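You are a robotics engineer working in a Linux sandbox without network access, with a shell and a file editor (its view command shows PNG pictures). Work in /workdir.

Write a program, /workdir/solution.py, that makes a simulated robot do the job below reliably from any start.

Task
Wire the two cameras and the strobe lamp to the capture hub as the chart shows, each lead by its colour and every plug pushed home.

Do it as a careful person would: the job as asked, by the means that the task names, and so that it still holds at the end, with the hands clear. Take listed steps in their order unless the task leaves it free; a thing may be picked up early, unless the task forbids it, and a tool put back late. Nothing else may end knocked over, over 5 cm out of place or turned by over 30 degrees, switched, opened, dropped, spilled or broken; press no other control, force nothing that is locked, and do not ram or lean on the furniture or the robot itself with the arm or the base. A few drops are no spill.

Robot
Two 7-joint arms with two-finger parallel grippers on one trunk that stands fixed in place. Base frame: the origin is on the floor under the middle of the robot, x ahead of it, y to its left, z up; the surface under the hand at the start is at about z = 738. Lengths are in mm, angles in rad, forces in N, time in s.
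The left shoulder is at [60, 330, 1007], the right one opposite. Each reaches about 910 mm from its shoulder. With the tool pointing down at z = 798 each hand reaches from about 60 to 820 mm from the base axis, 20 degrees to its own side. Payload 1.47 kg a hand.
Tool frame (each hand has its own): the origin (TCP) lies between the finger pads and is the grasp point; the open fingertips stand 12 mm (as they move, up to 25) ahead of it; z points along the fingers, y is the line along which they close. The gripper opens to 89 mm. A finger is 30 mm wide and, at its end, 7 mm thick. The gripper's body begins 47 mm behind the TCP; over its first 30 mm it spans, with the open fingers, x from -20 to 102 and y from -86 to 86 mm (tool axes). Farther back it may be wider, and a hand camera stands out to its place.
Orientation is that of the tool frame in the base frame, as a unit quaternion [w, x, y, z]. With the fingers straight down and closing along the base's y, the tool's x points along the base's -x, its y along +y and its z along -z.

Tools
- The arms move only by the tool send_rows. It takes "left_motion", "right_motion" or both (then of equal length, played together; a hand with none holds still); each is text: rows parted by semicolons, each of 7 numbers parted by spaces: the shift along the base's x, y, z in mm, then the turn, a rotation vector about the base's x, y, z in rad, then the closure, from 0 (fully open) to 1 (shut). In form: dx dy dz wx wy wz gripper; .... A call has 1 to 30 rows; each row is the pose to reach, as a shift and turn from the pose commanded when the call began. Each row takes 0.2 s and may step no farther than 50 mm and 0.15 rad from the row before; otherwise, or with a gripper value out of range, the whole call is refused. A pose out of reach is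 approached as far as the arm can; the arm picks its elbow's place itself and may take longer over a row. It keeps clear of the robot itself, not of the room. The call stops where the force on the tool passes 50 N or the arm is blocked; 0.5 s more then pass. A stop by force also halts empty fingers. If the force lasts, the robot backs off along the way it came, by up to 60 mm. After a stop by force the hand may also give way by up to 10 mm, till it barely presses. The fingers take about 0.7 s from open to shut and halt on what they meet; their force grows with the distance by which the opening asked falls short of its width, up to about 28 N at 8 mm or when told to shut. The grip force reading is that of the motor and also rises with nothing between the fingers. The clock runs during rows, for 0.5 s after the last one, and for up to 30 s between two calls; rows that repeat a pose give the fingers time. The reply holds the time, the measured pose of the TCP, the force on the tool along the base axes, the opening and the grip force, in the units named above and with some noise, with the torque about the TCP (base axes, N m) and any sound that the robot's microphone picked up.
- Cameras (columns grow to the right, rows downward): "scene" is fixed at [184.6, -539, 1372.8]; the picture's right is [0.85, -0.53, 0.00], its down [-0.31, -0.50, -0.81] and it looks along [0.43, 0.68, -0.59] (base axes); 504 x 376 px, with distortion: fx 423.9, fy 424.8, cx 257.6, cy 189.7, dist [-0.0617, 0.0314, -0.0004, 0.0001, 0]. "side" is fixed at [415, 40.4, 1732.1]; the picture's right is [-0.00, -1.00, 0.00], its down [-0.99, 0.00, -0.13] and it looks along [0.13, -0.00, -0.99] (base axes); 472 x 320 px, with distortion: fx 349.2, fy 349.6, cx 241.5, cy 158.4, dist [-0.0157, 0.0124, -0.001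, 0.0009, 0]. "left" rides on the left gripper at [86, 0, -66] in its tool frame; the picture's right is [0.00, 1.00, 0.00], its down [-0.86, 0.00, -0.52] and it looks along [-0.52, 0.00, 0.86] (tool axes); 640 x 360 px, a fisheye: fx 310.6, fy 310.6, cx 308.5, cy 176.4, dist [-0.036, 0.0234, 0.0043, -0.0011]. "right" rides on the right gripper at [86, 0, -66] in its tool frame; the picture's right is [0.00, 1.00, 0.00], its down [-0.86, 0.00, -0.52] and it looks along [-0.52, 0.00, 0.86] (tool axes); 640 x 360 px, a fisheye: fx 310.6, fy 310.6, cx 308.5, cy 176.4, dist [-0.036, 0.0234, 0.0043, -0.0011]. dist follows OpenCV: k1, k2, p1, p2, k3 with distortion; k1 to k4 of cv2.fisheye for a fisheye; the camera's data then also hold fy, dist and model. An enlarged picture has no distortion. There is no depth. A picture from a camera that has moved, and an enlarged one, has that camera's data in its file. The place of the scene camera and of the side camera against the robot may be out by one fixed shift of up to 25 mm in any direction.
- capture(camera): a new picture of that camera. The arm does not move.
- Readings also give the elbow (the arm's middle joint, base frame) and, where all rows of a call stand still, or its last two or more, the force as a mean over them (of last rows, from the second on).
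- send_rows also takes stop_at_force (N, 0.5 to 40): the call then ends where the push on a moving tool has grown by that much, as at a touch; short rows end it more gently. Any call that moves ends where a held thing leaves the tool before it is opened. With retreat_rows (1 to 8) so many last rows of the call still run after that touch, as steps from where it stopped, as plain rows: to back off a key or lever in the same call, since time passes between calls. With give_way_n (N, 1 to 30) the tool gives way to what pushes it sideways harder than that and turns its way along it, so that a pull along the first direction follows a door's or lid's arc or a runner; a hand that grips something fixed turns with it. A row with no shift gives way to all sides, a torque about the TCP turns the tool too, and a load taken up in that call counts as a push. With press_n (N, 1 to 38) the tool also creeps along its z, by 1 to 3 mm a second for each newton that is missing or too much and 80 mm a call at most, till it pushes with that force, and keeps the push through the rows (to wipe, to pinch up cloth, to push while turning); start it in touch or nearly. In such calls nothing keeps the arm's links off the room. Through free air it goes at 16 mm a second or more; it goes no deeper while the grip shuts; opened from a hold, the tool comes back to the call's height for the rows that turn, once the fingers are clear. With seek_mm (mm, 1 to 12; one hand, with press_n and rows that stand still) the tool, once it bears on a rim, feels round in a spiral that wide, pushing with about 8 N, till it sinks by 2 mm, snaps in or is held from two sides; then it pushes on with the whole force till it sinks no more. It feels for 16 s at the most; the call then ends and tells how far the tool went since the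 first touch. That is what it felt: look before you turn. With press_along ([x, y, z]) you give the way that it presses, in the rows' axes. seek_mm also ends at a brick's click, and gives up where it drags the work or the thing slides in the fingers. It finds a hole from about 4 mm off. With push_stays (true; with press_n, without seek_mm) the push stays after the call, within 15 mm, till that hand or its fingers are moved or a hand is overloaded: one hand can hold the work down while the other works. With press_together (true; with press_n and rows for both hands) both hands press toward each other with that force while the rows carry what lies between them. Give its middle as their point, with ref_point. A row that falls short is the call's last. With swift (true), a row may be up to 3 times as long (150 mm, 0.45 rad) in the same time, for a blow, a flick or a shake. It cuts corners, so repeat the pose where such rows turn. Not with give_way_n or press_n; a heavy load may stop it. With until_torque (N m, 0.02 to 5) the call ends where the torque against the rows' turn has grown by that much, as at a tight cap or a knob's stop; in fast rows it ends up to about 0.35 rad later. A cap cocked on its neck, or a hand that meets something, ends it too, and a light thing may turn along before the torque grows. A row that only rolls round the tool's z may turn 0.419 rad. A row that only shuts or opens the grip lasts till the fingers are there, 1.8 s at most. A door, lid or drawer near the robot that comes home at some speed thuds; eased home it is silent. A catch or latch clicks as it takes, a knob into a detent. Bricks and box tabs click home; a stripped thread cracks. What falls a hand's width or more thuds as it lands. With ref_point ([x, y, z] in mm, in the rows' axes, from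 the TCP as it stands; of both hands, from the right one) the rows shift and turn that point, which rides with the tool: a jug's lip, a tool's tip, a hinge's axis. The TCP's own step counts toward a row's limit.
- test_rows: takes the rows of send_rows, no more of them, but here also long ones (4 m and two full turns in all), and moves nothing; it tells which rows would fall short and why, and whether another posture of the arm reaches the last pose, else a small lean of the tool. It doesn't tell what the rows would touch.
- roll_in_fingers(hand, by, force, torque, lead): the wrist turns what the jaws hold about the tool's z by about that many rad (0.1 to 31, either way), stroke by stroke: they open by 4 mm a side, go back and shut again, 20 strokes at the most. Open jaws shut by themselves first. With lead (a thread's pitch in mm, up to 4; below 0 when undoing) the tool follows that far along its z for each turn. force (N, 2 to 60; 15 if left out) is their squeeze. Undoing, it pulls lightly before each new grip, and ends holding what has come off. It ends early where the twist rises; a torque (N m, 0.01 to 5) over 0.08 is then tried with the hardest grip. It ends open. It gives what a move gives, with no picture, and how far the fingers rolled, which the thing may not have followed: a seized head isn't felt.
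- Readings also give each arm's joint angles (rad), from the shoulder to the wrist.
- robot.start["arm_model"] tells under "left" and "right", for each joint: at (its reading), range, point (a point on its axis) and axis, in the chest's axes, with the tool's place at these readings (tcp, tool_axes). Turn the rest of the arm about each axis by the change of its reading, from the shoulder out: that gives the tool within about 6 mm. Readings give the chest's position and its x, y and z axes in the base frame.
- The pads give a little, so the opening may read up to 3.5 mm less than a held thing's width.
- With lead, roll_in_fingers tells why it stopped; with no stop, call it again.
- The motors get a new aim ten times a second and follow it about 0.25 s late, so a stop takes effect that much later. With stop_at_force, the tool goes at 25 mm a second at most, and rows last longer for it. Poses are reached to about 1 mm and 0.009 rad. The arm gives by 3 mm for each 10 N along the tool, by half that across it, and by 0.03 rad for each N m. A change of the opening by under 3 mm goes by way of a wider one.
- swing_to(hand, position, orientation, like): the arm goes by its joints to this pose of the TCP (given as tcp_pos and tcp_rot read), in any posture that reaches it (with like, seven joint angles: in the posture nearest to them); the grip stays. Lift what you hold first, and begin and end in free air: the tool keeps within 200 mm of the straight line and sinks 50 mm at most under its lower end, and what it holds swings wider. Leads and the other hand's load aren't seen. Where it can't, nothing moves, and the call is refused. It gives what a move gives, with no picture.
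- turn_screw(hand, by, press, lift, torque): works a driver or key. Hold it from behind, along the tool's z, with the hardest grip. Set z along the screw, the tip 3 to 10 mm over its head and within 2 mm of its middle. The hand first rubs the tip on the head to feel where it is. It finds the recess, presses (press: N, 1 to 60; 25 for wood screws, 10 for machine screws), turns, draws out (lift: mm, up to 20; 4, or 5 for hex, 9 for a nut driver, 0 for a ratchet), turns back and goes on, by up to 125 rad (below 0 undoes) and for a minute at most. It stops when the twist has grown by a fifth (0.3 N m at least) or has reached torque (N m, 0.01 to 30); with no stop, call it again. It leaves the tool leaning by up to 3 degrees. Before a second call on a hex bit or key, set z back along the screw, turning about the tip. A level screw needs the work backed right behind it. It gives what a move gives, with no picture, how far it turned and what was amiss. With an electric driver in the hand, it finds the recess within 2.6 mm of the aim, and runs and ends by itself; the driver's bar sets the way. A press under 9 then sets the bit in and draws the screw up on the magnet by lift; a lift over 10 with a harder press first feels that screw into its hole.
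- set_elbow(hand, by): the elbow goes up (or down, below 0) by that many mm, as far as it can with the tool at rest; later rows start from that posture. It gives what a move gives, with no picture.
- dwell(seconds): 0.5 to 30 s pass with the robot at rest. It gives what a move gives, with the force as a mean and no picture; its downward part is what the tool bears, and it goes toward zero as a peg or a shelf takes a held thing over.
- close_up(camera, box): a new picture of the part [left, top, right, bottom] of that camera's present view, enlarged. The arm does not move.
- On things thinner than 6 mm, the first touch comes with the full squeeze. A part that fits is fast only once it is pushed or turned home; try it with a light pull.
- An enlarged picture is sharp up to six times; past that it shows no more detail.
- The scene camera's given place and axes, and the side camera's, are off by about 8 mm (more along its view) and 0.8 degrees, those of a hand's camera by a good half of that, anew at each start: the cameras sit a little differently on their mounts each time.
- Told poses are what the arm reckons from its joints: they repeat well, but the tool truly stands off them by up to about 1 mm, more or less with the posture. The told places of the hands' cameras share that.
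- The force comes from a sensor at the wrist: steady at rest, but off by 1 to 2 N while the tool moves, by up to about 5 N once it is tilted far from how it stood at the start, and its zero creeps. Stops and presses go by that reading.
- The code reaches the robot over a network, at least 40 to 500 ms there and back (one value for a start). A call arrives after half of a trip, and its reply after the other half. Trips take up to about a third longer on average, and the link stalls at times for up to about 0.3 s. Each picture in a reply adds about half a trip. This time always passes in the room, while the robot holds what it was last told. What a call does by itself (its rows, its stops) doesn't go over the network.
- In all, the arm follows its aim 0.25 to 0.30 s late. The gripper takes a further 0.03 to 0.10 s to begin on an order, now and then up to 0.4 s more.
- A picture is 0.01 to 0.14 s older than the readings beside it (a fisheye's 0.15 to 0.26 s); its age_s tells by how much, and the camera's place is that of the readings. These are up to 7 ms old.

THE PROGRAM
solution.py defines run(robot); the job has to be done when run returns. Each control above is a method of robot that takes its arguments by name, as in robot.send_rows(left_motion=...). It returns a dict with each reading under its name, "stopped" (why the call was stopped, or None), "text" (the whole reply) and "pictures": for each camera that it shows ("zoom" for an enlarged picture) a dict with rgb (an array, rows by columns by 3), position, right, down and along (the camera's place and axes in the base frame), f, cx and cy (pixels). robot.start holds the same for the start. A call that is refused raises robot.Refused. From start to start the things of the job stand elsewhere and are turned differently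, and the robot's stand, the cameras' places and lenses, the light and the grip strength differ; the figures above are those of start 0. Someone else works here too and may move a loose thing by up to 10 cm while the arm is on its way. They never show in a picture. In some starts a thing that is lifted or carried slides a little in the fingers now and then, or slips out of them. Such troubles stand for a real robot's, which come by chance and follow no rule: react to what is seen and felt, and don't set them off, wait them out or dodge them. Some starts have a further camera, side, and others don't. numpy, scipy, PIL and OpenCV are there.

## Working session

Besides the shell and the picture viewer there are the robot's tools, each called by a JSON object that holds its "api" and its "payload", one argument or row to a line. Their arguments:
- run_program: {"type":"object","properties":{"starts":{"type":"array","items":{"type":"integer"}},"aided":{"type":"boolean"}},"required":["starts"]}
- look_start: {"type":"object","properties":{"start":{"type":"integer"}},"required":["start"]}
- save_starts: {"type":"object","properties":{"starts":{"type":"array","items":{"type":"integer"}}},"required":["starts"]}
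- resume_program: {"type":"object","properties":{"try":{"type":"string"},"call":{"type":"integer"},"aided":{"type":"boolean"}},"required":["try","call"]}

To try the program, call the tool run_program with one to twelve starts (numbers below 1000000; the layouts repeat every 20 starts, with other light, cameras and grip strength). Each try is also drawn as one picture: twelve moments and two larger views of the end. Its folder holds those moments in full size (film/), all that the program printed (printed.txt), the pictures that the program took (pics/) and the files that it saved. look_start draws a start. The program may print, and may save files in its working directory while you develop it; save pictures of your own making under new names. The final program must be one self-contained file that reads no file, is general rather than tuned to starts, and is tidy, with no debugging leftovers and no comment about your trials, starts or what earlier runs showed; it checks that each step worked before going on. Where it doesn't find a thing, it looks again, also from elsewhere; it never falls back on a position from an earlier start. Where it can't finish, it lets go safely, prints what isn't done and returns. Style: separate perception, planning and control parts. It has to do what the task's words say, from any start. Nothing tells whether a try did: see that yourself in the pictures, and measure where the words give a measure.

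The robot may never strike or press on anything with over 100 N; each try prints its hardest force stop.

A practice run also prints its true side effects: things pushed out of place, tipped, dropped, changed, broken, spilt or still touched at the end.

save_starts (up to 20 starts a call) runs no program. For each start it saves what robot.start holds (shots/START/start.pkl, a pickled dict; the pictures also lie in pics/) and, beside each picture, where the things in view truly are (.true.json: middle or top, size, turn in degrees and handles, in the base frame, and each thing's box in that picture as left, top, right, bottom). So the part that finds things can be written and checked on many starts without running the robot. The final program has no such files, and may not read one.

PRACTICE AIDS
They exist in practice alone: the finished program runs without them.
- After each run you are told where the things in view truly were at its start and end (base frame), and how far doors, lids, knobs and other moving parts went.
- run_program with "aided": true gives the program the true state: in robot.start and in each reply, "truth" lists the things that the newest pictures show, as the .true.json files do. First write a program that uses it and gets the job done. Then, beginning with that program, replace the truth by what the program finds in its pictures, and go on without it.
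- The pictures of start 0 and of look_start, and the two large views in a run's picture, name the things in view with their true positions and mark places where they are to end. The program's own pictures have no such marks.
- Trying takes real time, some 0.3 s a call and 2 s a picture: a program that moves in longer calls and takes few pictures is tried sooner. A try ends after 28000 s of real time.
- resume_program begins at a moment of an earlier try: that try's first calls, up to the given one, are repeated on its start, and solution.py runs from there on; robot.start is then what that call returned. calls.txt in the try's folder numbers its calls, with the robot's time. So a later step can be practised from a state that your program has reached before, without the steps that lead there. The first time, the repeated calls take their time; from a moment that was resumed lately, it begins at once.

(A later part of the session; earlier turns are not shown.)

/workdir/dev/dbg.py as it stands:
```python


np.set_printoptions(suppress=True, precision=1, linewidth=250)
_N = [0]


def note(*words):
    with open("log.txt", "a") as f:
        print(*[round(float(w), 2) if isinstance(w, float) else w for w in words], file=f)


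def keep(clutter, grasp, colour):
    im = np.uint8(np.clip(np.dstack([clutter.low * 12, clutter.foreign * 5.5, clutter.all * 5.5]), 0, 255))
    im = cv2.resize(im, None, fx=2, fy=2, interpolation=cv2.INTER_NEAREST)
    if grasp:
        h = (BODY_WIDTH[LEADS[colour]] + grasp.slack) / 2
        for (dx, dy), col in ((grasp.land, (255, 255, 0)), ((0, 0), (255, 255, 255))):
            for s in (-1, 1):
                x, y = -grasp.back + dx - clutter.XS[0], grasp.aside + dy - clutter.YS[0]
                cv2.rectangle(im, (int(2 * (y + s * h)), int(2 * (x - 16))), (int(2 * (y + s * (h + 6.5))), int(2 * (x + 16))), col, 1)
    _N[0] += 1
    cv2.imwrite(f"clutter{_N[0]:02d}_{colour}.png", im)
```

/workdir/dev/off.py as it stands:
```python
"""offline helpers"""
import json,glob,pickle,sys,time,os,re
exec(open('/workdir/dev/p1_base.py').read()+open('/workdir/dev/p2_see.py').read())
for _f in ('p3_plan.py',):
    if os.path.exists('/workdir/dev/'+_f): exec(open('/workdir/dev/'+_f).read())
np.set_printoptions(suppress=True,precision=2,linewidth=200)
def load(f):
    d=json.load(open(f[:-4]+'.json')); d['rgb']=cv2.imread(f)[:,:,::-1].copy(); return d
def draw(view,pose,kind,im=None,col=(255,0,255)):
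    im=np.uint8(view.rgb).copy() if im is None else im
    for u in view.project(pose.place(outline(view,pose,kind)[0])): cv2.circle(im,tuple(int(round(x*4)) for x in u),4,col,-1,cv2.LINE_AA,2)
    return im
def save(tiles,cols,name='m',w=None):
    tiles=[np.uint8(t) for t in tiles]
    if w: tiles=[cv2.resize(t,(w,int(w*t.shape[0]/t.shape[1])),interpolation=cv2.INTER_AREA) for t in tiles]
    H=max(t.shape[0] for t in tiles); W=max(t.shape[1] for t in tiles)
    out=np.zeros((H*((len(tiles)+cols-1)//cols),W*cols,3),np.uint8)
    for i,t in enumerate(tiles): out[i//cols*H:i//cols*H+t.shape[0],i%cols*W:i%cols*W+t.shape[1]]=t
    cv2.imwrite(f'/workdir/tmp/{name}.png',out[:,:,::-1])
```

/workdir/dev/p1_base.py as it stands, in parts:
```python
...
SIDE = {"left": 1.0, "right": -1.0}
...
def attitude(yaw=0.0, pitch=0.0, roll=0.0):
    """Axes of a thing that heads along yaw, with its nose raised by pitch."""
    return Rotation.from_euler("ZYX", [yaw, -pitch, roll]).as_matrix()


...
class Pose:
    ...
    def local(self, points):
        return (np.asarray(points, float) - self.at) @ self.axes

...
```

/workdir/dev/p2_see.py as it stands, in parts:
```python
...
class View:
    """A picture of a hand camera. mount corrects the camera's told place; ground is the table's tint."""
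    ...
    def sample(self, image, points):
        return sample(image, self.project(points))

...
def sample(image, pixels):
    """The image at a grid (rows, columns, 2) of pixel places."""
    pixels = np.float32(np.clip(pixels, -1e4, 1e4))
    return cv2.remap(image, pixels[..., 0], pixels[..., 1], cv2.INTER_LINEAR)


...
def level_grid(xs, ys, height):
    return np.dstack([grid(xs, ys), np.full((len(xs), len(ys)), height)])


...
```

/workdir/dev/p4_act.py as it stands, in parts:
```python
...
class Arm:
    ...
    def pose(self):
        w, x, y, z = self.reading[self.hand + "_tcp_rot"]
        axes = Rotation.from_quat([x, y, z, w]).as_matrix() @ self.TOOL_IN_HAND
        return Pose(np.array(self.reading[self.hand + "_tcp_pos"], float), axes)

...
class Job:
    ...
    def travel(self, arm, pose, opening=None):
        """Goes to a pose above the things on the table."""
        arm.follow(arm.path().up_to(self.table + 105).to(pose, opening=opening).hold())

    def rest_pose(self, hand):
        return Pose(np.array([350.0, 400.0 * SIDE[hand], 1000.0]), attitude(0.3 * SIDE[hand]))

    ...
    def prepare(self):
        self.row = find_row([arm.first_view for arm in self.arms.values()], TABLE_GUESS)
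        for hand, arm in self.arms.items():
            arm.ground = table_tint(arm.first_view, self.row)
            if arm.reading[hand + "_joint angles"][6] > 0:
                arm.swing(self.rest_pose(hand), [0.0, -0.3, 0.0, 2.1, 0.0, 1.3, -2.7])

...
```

View /workdir/tmp/m.png

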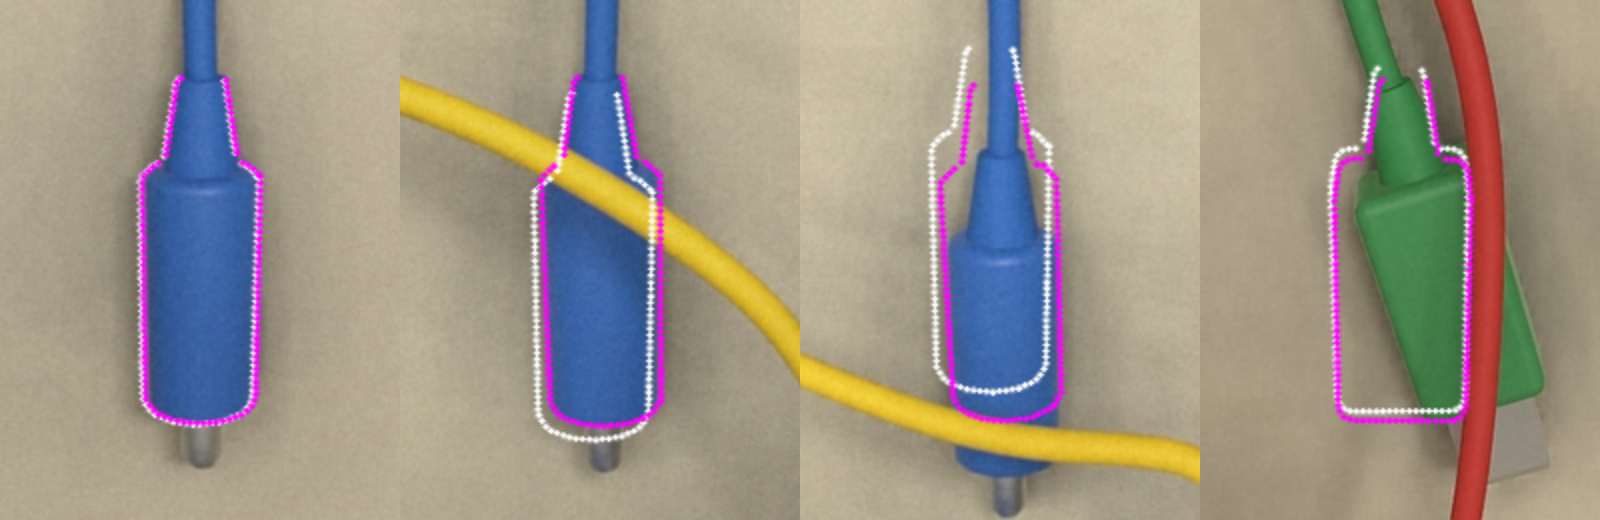

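```bash
cd /workdir/dev; cat > x3.py <<'E'


def run(robot):
    import re, json
    job = Job(robot)
    job.prepare()
    out = []
    def test(arm, poses):
        motion = ";".join(" ".join(f"{v:.4f}" for v in (*(p.at - arm.aim.at), *Rotation.from_matrix(p.axes @ arm.aim.axes.T).as_rotvec(), 0)) for p in poses)
        t = robot.test_rows(**{arm.hand + "_motion": motion})["text"]
        m = re.search(r"\(row (\d+): (.*?); short by ([\d.]+) mm and ([\d.]+) rad", t)
        return (int(m[1]), m[2][:25], float(m[3]), float(m[4])) if m else t[:60]
    for hand, arm in job.arms.items():
        s = SIDE[hand]
        for other in job.arms.values():
            job.travel(other, job.rest_pose(other.hand))
        job.travel(arm, Pose(np.array([480., 200 * s, 900]), attitude()))
        for bearing in (0.1, 0.45, 0.8):
            for r in (400, 480, 550, 600, 640, 675):
                for pitch in (0, 0.2):
                    if hand == "left" and (pitch or bearing != 0.45): continue
                    at = np.array([60 + r * np.cos(bearing), s * (330 - r * np.sin(bearing)), 765])
                    ys = bearing + 0.05 * np.arange(29)
                    res = test(arm, [Pose(at, attitude(-s * y, pitch)) for y in ys])
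                    out.append(("yaw", hand, bearing, r, pitch, res))
        for y in (300, 100, -30, -100):
            for z, pitch in ((796, 0), (796, 0.2), (765, 0), (850, 0.1)):
                if hand == "left" and pitch: continue
                xs = 560 + 8 * np.arange(30)
                res = test(arm, [Pose(np.array([x, y * s, z]), attitude(0, pitch)) for x in xs])
                out.append(("x", hand, y, z, pitch, res))
    json.dump(out, open("reach.json", "w"))
E
sh build.sh "dbg.py x3.py"; cat build.sh; python3 - <<'E'
import pickle
for s in range(20):
    st=pickle.load(open(f'/workdir/shots/{s}/start.pkl','rb')); print(st['chest position'],end=' ')
E
```

```text
1040 ../solution.py
cd /workdir/dev; cat p1_base.py p2_see.py p3_plan.py p4_act.py $@ > ../solution.py; python3 -m py_compile ../solution.py && wc -l ../solution.py
[0.0, 0.1, 1007.2] [0.1, -0.2, 1006.9] [0.0, 0.0, 1007.1] [-0.0, -0.2, 1007.0] [-0.2, -0.1, 1006.9] [-0.1, -0.0, 1007.0] [-0.1, 0.0, 1007.1] [0.1, 0.1, 1007.2] [0.0, 0.0, 1007.1] [0.1, -0.0, 1007.0] [0.1, -0.1, 1007.1] [-0.1, -0.1, 1007.2] [-0.2, 0.2, 1007.0] [0.1, 0.1, 1007.0] [-0.1, 0.2, 1006.9] [0.0, -0.0, 1007.1] [0.1, 0.1, 1007.0] [-0.1, 0.0, 1007.0] [0.1, 0.0, 1007.0] [-0.1, -0.1, 1007.0] 
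```

{"api": "run_program", "payload": {
  "starts": [0]
}}

```text
start 0: the program ran to its end; ended at 31 s after 72 calls; force stops 0; side effects: none; picture: runs/011_start0/film.png
truly, at the start (base frame, mm): red lead middle [475.0, 135.0, 743.0]; red plug middle [568.0, 175.0, 747.0], turned -82.0 degrees; red plug middle [576.0, 124.0, 747.0], turned -82.0 degrees; green lead middle [432.0, 259.0, 743.0]; green plug middle [534.0, 279.0, 747.0], turned -94.0 degrees; green plug middle [530.0, 227.0, 747.0], turned -94.0 degrees; blue lead middle [457.0, 49.0, 747.0]; blue plug middle [549.0, 77.0, 748.0], turned 113.0 degrees; blue plug middle [528.0, -8.0, 747.0], turned 47.0 degrees; orange lead middle [474.0, -195.0, 743.0]; orange plug middle [559.0, -137.0, 747.0], turned -70.0 degrees; orange plug middle [576.0, -186.0, 747.0], turned -70.0 degrees; yellow lead middle [501.0, -51.0, 743.0]; yellow plug middle [600.0, -32.0, 747.0], turned -94.0 degrees; yellow plug middle [597.0, -84.0, 747.0], turned -95.0 degrees; marker block middle [564.0, 455.0, 752.0], turned -96.0 degrees
truly, at the end (base frame, mm): red lead middle [475.0, 135.0, 743.0]; red plug middle [568.0, 175.0, 747.0], turned -82.0 degrees; red plug middle [576.0, 124.0, 747.0], turned -82.0 degrees; green lead middle [432.0, 259.0, 743.0]; green plug middle [534.0, 279.0, 747.0], turned -94.0 degrees; green plug middle [530.0, 227.0, 747.0], turned -94.0 degrees; blue lead middle [457.0, 49.0, 747.0]; blue plug middle [549.0, 77.0, 748.0], turned 113.0 degrees; blue plug middle [528.0, -8.0, 747.0], turned 47.0 degrees; orange lead middle [474.0, -195.0, 743.0]; orange plug middle [559.0, -137.0, 747.0], turned -70.0 degrees; orange plug middle [576.0, -186.0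, 747.0], turned -70.0 degrees; yellow lead middle [501.0, -51.0, 743.0]; yellow plug middle [600.0, -32.0, 747.0], turned -94.0 degrees; yellow plug middle [597.0, -84.0, 747.0], turned -95.0 degrees; marker block middle [564.0, 455.0, 752.0], turned -96.0 degrees
```

```bash
cd /workdir/dev; cat > s4.py <<'E'
from off import *
for k,hand,a,b,pitch,res in json.load(open('/workdir/runs/011_start0/reach.json')):
    s=SIDE[hand]
    def dist(pose):
        sh=pose.local([60.0,330*s,1007]); w=np.r_[76*sh[:2]/np.linalg.norm(sh[:2]),247.]
        return np.linalg.norm(w-sh)
    if k=='yaw':
        at=np.array([60+b*np.cos(a),s*(330-b*np.sin(a)),765])
        if isinstance(res,str): print(k,hand,a,b,pitch,res); continue
        lim=0.05*(res[0]-1)-res[3]
        print(k,hand[0],a,b,pitch,'lim %.2f'%lim,'d %.0f'%dist(Pose(at,attitude(-s*(a+lim),pitch))),res[1][:12],res[2])
    else:
        if isinstance(res,str): print(k,hand,a,b,pitch,res); continue
        x=560+8*(res[0]-1)
        print(k,hand[0],a,b,pitch,'x',x,'d %.0f'%dist(Pose(np.array([x,a*s,b]),attitude(0,pitch))),res[1:])
E
python3 s4.py
```

```text
yaw l 0.45 400 0 lim 0.83 d 324 joint 7 at i 1.0
yaw l 0.45 480 0 lim 0.76 d 404 joint 7 at i 0.0
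yaw l 0.45 550 0 lim 0.66 d 474 joint 7 at i 0.0
yaw l 0.45 600 0 lim 0.58 d 524 joint 7 at i 2.0
yaw l 0.45 640 0 lim 0.50 d 564 joint 7 at i 0.0
yaw l 0.45 675 0 lim 0.41 d 599 joint 7 at i 0.0
x l 300 796 0 x 792 d 658 ['joint 7 at its end (1 is ', 9.0, 0.0]
x l 300 765 0 x 792 d 657 ['joint 7 at its end (1 is ', 7.0, 0.0]
x l 100 796 0 x 752 d 654 ['the arm is stretched', 5.0, 0.0]
x l 100 765 0 x 752 d 653 ['the arm is stretched', 4.0, 0.0]
x l -30 796 0 x 696 d 656 ['the arm is stretched', 8.0, 0.0]
x l -30 765 0 x 696 d 655 ['the arm is stretched', 7.0, 0.0]
x l -100 796 0 x 648 d 653 ['the arm is stretched', 5.0, 0.0]
x l -100 765 0 x 648 d 652 ['the arm is stretched', 4.0, 0.0]
yaw r 0.1 400 0 lim 0.83 d 324 joint 7 at i 1.0
yaw r 0.1 400 0.2 lim 0.76 d 291 joint 7 at i 0.0
yaw r 0.1 480 0 lim 0.76 d 404 joint 7 at i 2.0
yaw r 0.1 480 0.2 lim 0.73 d 370 joint 7 at i 0.0
yaw r 0.1 550 0 lim 0.66 d 474 joint 7 at i 0.0
yaw r 0.1 550 0.2 lim 0.66 d 437 joint 7 at i 0.0
yaw r 0.1 600 0 lim 0.58 d 524 joint 7 at i 1.0
yaw r 0.1 600 0.2 lim 0.61 d 486 joint 7 at i 0.0
yaw r 0.1 640 0 lim 0.50 d 564 joint 7 at i 0.0
yaw r 0.1 640 0.2 lim 0.55 d 524 joint 7 at i 0.0
yaw r 0.1 675 0 lim 0.41 d 599 joint 7 at i 1.0
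yaw r 0.1 675 0.2 lim 0.48 d 557 joint 7 at i 0.0
yaw r 0.45 400 0 lim 0.85 d 324 joint 7 at i 1.0
yaw r 0.45 400 0.2 lim 0.76 d 291 joint 7 at i 2.0
yaw r 0.45 480 0 lim 0.76 d 404 joint 7 at i 0.0
yaw r 0.45 480 0.2 lim 0.73 d 370 joint 7 at i 0.0
yaw r 0.45 550 0 lim 0.66 d 474 joint 7 at i 0.0
yaw r 0.45 550 0.2 lim 0.66 d 437 joint 7 at i 0.0
yaw r 0.45 600 0 lim 0.58 d 524 joint 7 at i 1.0
yaw r 0.45 600 0.2 lim 0.61 d 486 joint 7 at i 0.0
yaw r 0.45 640 0 lim 0.50 d 564 joint 7 at i 0.0
yaw r 0.45 640 0.2 lim 0.55 d 524 joint 7 at i 0.0
yaw r 0.45 675 0 lim 0.41 d 599 joint 7 at i 1.0
yaw r 0.45 675 0.2 lim 0.48 d 557 joint 7 at i 0.0
yaw r 0.8 400 0 lim 0.83 d 324 joint 7 at i 1.0
yaw r 0.8 400 0.2 lim 0.76 d 291 joint 7 at i 1.0
yaw r 0.8 480 0 lim 0.76 d 404 joint 7 at i 0.0
yaw r 0.8 480 0.2 lim 0.73 d 370 joint 7 at i 0.0
yaw r 0.8 550 0 lim 0.66 d 474 joint 7 at i 0.0
yaw r 0.8 550 0.2 lim 0.66 d 437 joint 7 at i 2.0
yaw r 0.8 600 0 lim 0.58 d 524 joint 7 at i 1.0
yaw r 0.8 600 0.2 lim 0.61 d 486 joint 7 at i 0.0
yaw r 0.8 640 0 lim 0.50 d 564 joint 7 at i 0.0
yaw r 0.8 640 0.2 lim 0.55 d 524 joint 7 at i 0.0
yaw r 0.8 675 0 lim 0.41 d 599 joint 7 at i 1.0
yaw r 0.8 675 0.2 lim 0.48 d 557 joint 7 at i 0.0
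x r 300 796 0 x 792 d 658 ['joint 7 at its end (1 is ', 8.0, 0.0]
x right 300 796 0.2 every row is in reach
x r 300 765 0 x 792 d 657 ['joint 7 at its end (1 is ', 7.0, 0.0]
x right 300 850 0.1 every row is in reach
x r 100 796 0 x 752 d 654 ['the arm is stretched', 5.0, 0.0]
x right 100 796 0.2 every row is in reach
x r 100 765 0 x 752 d 653 ['the arm is stretched', 4.0, 0.0]
x r 100 850 0.1 x 776 d 658 ['the arm is stretched', 9.0, 0.0]
x r -30 796 0 x 696 d 656 ['the arm is stretched', 7.0, 0.0]
x r -30 796 0.2 x 744 d 655 ['the arm is stretched', 7.0, 0.0]
x r -30 765 0 x 696 d 655 ['the arm is stretched', 6.0, 0.0]
x r -30 850 0.1 x 712 d 653 ['the arm is stretched', 4.0, 0.0]
x r -100 796 0 x 648 d 653 ['the arm is stretched', 5.0, 0.0]
x r -100 796 0.2 x 696 d 653 ['the arm is stretched', 4.0, 0.0]
x r -100 765 0 x 648 d 652 ['the arm is stretched', 4.0, 0.0]
x r -100 850 0.1 x 672 d 657 ['the arm is stretched', 9.0, 0.0]
```

```bash
cd /workdir; sed -n 140,152p runs/010_start4/calls.txt; cat > solution.py <<'E'
def run(robot):
    print(robot.start["text"])
    for k in range(3):
        r = robot.send_rows(right_motion="2 0 0 0 0 0 1;4 0 0 0 0 0 1;4 0 0 0 0 0 1")
        print([l for l in r["text"].split("\n") if not l.startswith("left") and "chest" not in l])
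    print(robot.test_rows(right_motion=";".join(f"{4*k} 0 0 0 0 0 1" for k in range(20)))["text"])
E
```

```text
140 303.6 s capture
141 307.4 s send_rows
142 307.7 s close_up
143 309.8 s send_rows
144 310.1 s capture
145 313.9 s send_rows
146 314.3 s close_up
147 316.4 s send_rows
148 316.7 s capture
149 320.4 s send_rows
150 320.7 s close_up
151 323.3 s send_rows
152 323.6 s capture
```

{"api": "resume_program", "payload": {
  "try": "010_start4",
  "call": 148
}}

```text
start 4: the program ran to its end; ended at 322 s after 4 calls; force stops 0; side effects: none; picture: runs/012_start4/film.png
truly, at the start (base frame, mm): red lead middle [541.0, -14.0, 743.0]; red plug middle [641.0, 5.0, 747.0], turned -93.0 degrees; red plug middle [637.0, -46.0, 747.0], turned -94.0 degrees; green lead middle [498.0, 72.0, 743.0]; green plug middle [593.0, 112.0, 747.0], turned -77.0 degrees; green plug middle [600.0, 65.0, 747.0], turned -82.0 degrees; blue lead middle [546.0, -137.0, 743.0]; blue plug middle [638.0, -94.0, 747.0], turned -79.0 degrees; blue plug middle [647.0, -145.0, 747.0], turned -79.0 degrees; orange lead middle [502.0, -361.0, 743.0]; orange plug middle [599.0, -325.0, 747.0], turned -84.0 degrees; orange plug middle [604.0, -377.0, 747.0], turned -84.0 degrees; yellow lead middle [513.0, -257.0, 743.0]; yellow plug middle [599.0, -203.0, 747.0], turned -73.0 degrees; yellow plug middle [614.0, -252.0, 747.0], turned -73.0 degrees
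truly, at the end (base frame, mm): red lead middle [608.0, 66.0, 764.0]; red plug middle [702.0, 147.0, 778.0], turned -90.0 degrees; red plug middle [696.0, -23.0, 775.0], turned -95.0 degrees; green lead middle [577.0, 25.0, 751.0]; green plug middle [609.0, 126.0, 747.0], turned -42.0 degrees; green plug middle [704.0, 18.0, 779.0], turned -90.0 degrees; blue lead middle [608.0, -177.0, 764.0]; blue plug middle [702.0, -114.0, 778.0], turned -90.0 degrees; blue plug middle [702.0, -243.0, 778.0], turned -90.0 degrees; orange lead middle [623.0, -179.0, 763.0]; orange plug middle [704.0, -70.0, 778.0], turned -90.0 degrees; orange plug middle [704.0, -287.0, 778.0], turned -90.0 degrees; yellow lead middle [592.0, -301.0, 753.0]; yellow plug middle [631.0, -163.0, 748.0], turned -26.0 degrees; yellow plug middle [702.0, -366.0, 778.0], turned -91.0 degrees; marker block middle [614.0, 305.0, 752.0], turned -96.0 degrees
taken
['time: 318.4', 'right_tcp_pos: [353.5, -400.8, 999.9]', 'right_tcp_rot: [-0.002, 0.152, 0.988, 0.0]', 'right_ft_force: [0.1, -0.5, 0.1]', 'right_torque: [0.06, 0.01, 0.0]', 'right_gripper_width: 0.0', 'right_grip_force: 22.5', 'right_joint angles: [1.492, -1.58, -0.812, 2.353, -0.984, 2.089, -1.977]', 'right_elbow: [75.0, -625.1, 1039.8]', "right joints allow a turn about the tool's z of: [6.283, -1.396]"]
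['time: 319.9', 'right_tcp_pos: [358.1, -400.8, 1000.1]', 'right_tcp_rot: [-0.002, 0.152, 0.988, 0.0]', 'right_ft_force: [0.1, -0.3, 0.2]', 'right_torque: [0.04, 0.02, 0.0]', 'right_gripper_width: 0.0', 'right_grip_force: 22.3', 'right_joint angles: [1.499, -1.574, -0.82, 2.342, -0.993, 2.086, -1.981]', 'right_elbow: [77.1, -625.1, 1041.9]', "right joints allow a turn about the tool's z of: [6.283, -1.396]"]
['time: 321.4', 'right_tcp_pos: [362.2, -400.3, 999.7]', 'right_tcp_rot: [-0.002, 0.152, 0.988, 0.0]', 'right_ft_force: [-0.1, -0.4, 0.0]', 'right_torque: [0.05, -0.01, -0.01]', 'right_gripper_width: 0.0', 'right_grip_force: 22.9', 'right_joint angles: [1.508, -1.567, -0.827, 2.332, -1.0, 2.08, -1.983]', 'right_elbow: [80.0, -625.0, 1043.9]', "right joints allow a turn about the tool's z of: [6.283, -1.396]"]
every row is in reach
```

```bash
cd /workdir; awk '{printf "%s:%s(%s) ", $1,$4,$2}' runs/010_start4/calls.txt | sed 's/send_rows/s/g; s/close_up/Z/g; s/capture/C/g' | cut -c1100-2200
```

```text
 98:C(208.0) 99:s(211.7) 100:Z(212.0) 101:s(214.0) 102:s(217.4) 103:s(218.9) 104:s(227.4) 105:Z(227.8) 106:s(230.8) 107:s(232.4) 108:s(234.5) 109:s(236.8) 110:C(237.1) 111:s(241.8) 112:s(245.1) 113:Z(245.4) 114:s(247.4) 115:s(250.8) 116:s(252.1) 117:s(256.3) 118:Z(256.6) 119:s(259.6) 120:s(260.9) 121:s(263.0) 122:s(266.6) 123:s(269.6) 124:C(269.9) 125:s(273.6) 126:Z(273.9) 127:s(275.9) 128:s(279.4) 129:s(280.9) 130:s(287.1) 131:Z(287.4) 132:s(291.1) 133:s(292.7) 134:s(294.8) 135:s(296.9) 136:C(297.2) 137:s(300.8) 138:Z(301.2) 139:s(303.3) 140:C(303.6) 141:s(307.4) 142:Z(307.7) 143:s(309.8) 144:C(310.1) 145:s(313.9) 146:Z(314.3) 147:s(316.4) 148:C(316.7) 149:s(320.4) 150:Z(320.7) 151:s(323.3) 152:C(323.6) 
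```

{"api": "resume_program", "payload": {
  "try": "010_start4",
  "call": 119
}}

```text
start 4: the program ran to its end; ended at 265 s after 4 calls; force stops 0; side effects: rig red lead b is still touched; picture: runs/013_start4/film.png
truly, at the start (base frame, mm): red lead middle [541.0, -14.0, 743.0]; red plug middle [641.0, 5.0, 747.0], turned -93.0 degrees; red plug middle [637.0, -46.0, 747.0], turned -94.0 degrees; green lead middle [498.0, 72.0, 743.0]; green plug middle [593.0, 112.0, 747.0], turned -77.0 degrees; green plug middle [600.0, 65.0, 747.0], turned -82.0 degrees; blue lead middle [546.0, -137.0, 743.0]; blue plug middle [638.0, -94.0, 747.0], turned -79.0 degrees; blue plug middle [647.0, -145.0, 747.0], turned -79.0 degrees; orange lead middle [502.0, -361.0, 743.0]; orange plug middle [599.0, -325.0, 747.0], turned -84.0 degrees; orange plug middle [604.0, -377.0, 747.0], turned -84.0 degrees; yellow lead middle [513.0, -257.0, 743.0]; yellow plug middle [599.0, -203.0, 747.0], turned -73.0 degrees; yellow plug middle [614.0, -252.0, 747.0], turned -73.0 degrees
truly, at the end (base frame, mm): red lead middle [612.0, 61.0, 765.0]; red plug middle [702.0, 147.0, 778.0], turned -90.0 degrees; red plug middle [701.0, -26.0, 778.0], turned -90.0 degrees; green lead middle [498.0, 72.0, 743.0]; green plug middle [593.0, 112.0, 747.0], turned -78.0 degrees; green plug middle [600.0, 65.0, 747.0], turned -82.0 degrees; blue lead middle [608.0, -177.0, 764.0]; blue plug middle [702.0, -114.0, 778.0], turned -90.0 degrees; blue plug middle [702.0, -243.0, 778.0], turned -90.0 degrees; orange lead middle [623.0, -179.0, 763.0]; orange plug middle [704.0, -70.0, 778.0], turned -90.0 degrees; orange plug middle [704.0, -287.0, 778.0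], turned -90.0 degrees; yellow lead middle [592.0, -301.0, 753.0]; yellow plug middle [631.0, -163.0, 748.0], turned -26.0 degrees; yellow plug middle [702.0, -366.0, 778.0], turned -91.0 degrees; wiring chart middle [961.0, -47.0, 873.0], turned -95.0 degrees
time: 259.6
left_tcp_pos: [349.7, 399.9, 999.9]
left_tcp_rot: [-0.001, -0.148, 0.989, 0.0]
left_ft_force: [0.4, 0.2, 0.3]
left_torque: [-0.04, 0.05, 0.0]
left_gripper_width: 88.7
left_grip_force: 0.0
left_joint angles: [0.304, -0.691, -0.426, 2.487, -0.276, 1.311, -2.805]
left_elbow: [-76.1, 394.9, 1262.9]
right_tcp_pos: [689.7, -25.8, 796.6]
right_tcp_rot: [0.02, -0.002, 1.0, -0.001]
right_ft_force: [-5.0, -0.8, 1.0]
right_torque: [0.04, 0.06, -0.03]
right_gripper_width: 14.8
right_grip_force: 27.9
right_joint angles: [3.065, -1.515, -1.557, 0.962, -1.566, 1.59, -2.258]
right_elbow: [355.9, -300.0, 1023.9]
right hand out of reach, approached as far as the arm can: row 9 (row 9: joint 1 at its end (1 is at the shoulder); short by 4.0 mm and 0.0 rad)
right joints allow a turn about the tool's z of: [5.236, -0.698]
chest position: [-0.3, -0.1, 1006.9]
chest axes: [[1.0, 0.0, 0.0001], [0.0, 1.0, 0.0], [-0.0001, 0.0, 1.0]]
['time: 261.1', 'right_tcp_pos: [690.4, -26.2, 796.5]', 'right_tcp_rot: [0.021, -0.004, 1.0, 0.0]', 'right_ft_force: [-7.9, 0.3, 1.2]', 'right_torque: [0.04, 0.1, 0.01]', 'right_gripper_width: 14.8', 'right_grip_force: 27.7', 'right_joint angles: [3.063, -1.517, -1.557, 0.962, -1.566, 1.587, -2.265]', 'right_elbow: [355.9, -300.9, 1024.2]', "right joints allow a turn about the tool's z of: [5.236, -0.698]"]
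['time: 262.6', 'right_tcp_pos: [691.9, -26.1, 796.8]', 'right_tcp_rot: [0.02, -0.002, 1.0, 0.003]', 'right_ft_force: [-10.3, 0.8, 1.5]', 'right_torque: [0.02, 0.14, 0.02]', 'right_gripper_width: 14.8', 'right_grip_force: 27.9', 'right_joint angles: [3.067, -1.518, -1.555, 0.953, -1.564, 1.585, -2.269]', 'right_elbow: [356.0, -300.0, 1022.9]', "right joints allow a turn about the tool's z of: [5.236, -0.698]"]
['time: 264.1', 'right_tcp_pos: [694.4, -26.4, 796.5]', 'right_tcp_rot: [0.021, -0.003, 1.0, 0.004]', 'right_ft_force: [-9.0, 2.1, 1.3]', 'right_torque: [0.07, 0.13, 0.06]', 'right_gripper_width: 14.8', 'right_grip_force: 28.1', 'right_joint angles: [3.072, -1.518, -1.555, 0.937, -1.564, 1.581, -2.279]', 'right_elbow: [355.0, -298.0, 1022.9]', "right joints allow a turn about the tool's z of: [5.236, -0.698]"]
right hand would fall short: row 3, 4, 5, 6, 7, 8, 9, 10, 11, 12, 13, 14, 15, 16, 17, 18, 19, 20 (row 3: joint 1 at its end (1 is at the shoulder); short by 6.0 mm and 0.0 rad; no clear posture reaches the last pose from here; it does with the tool turned by [0.367, -0.367, 0.017] rad about the base axes)
```

```bash
cd /workdir/dev; cat > s5.py <<'E'
from off import *
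T=[]
for s,c,h in ((0,(500,35),'right'),(3,(590,-100),'right'),(12,(500,75),'left'),(15,(540,-130),'right'),(18,(610,30),'right'),(19,(510,-230),'right')):
    st=pickle.load(open(f'/workdir/shots/{s}/start.pkl','rb'))
    v=View(st['pictures'][h])
    T.append(v.sample(v.rgb,level_grid(np.arange(c[0]+120,c[0]-120,-0.5),np.arange(c[1]+110,c[1]-110,-0.5),744.)))
save(T,3)
E
python3 s5.py
```

```text
(no output)
```

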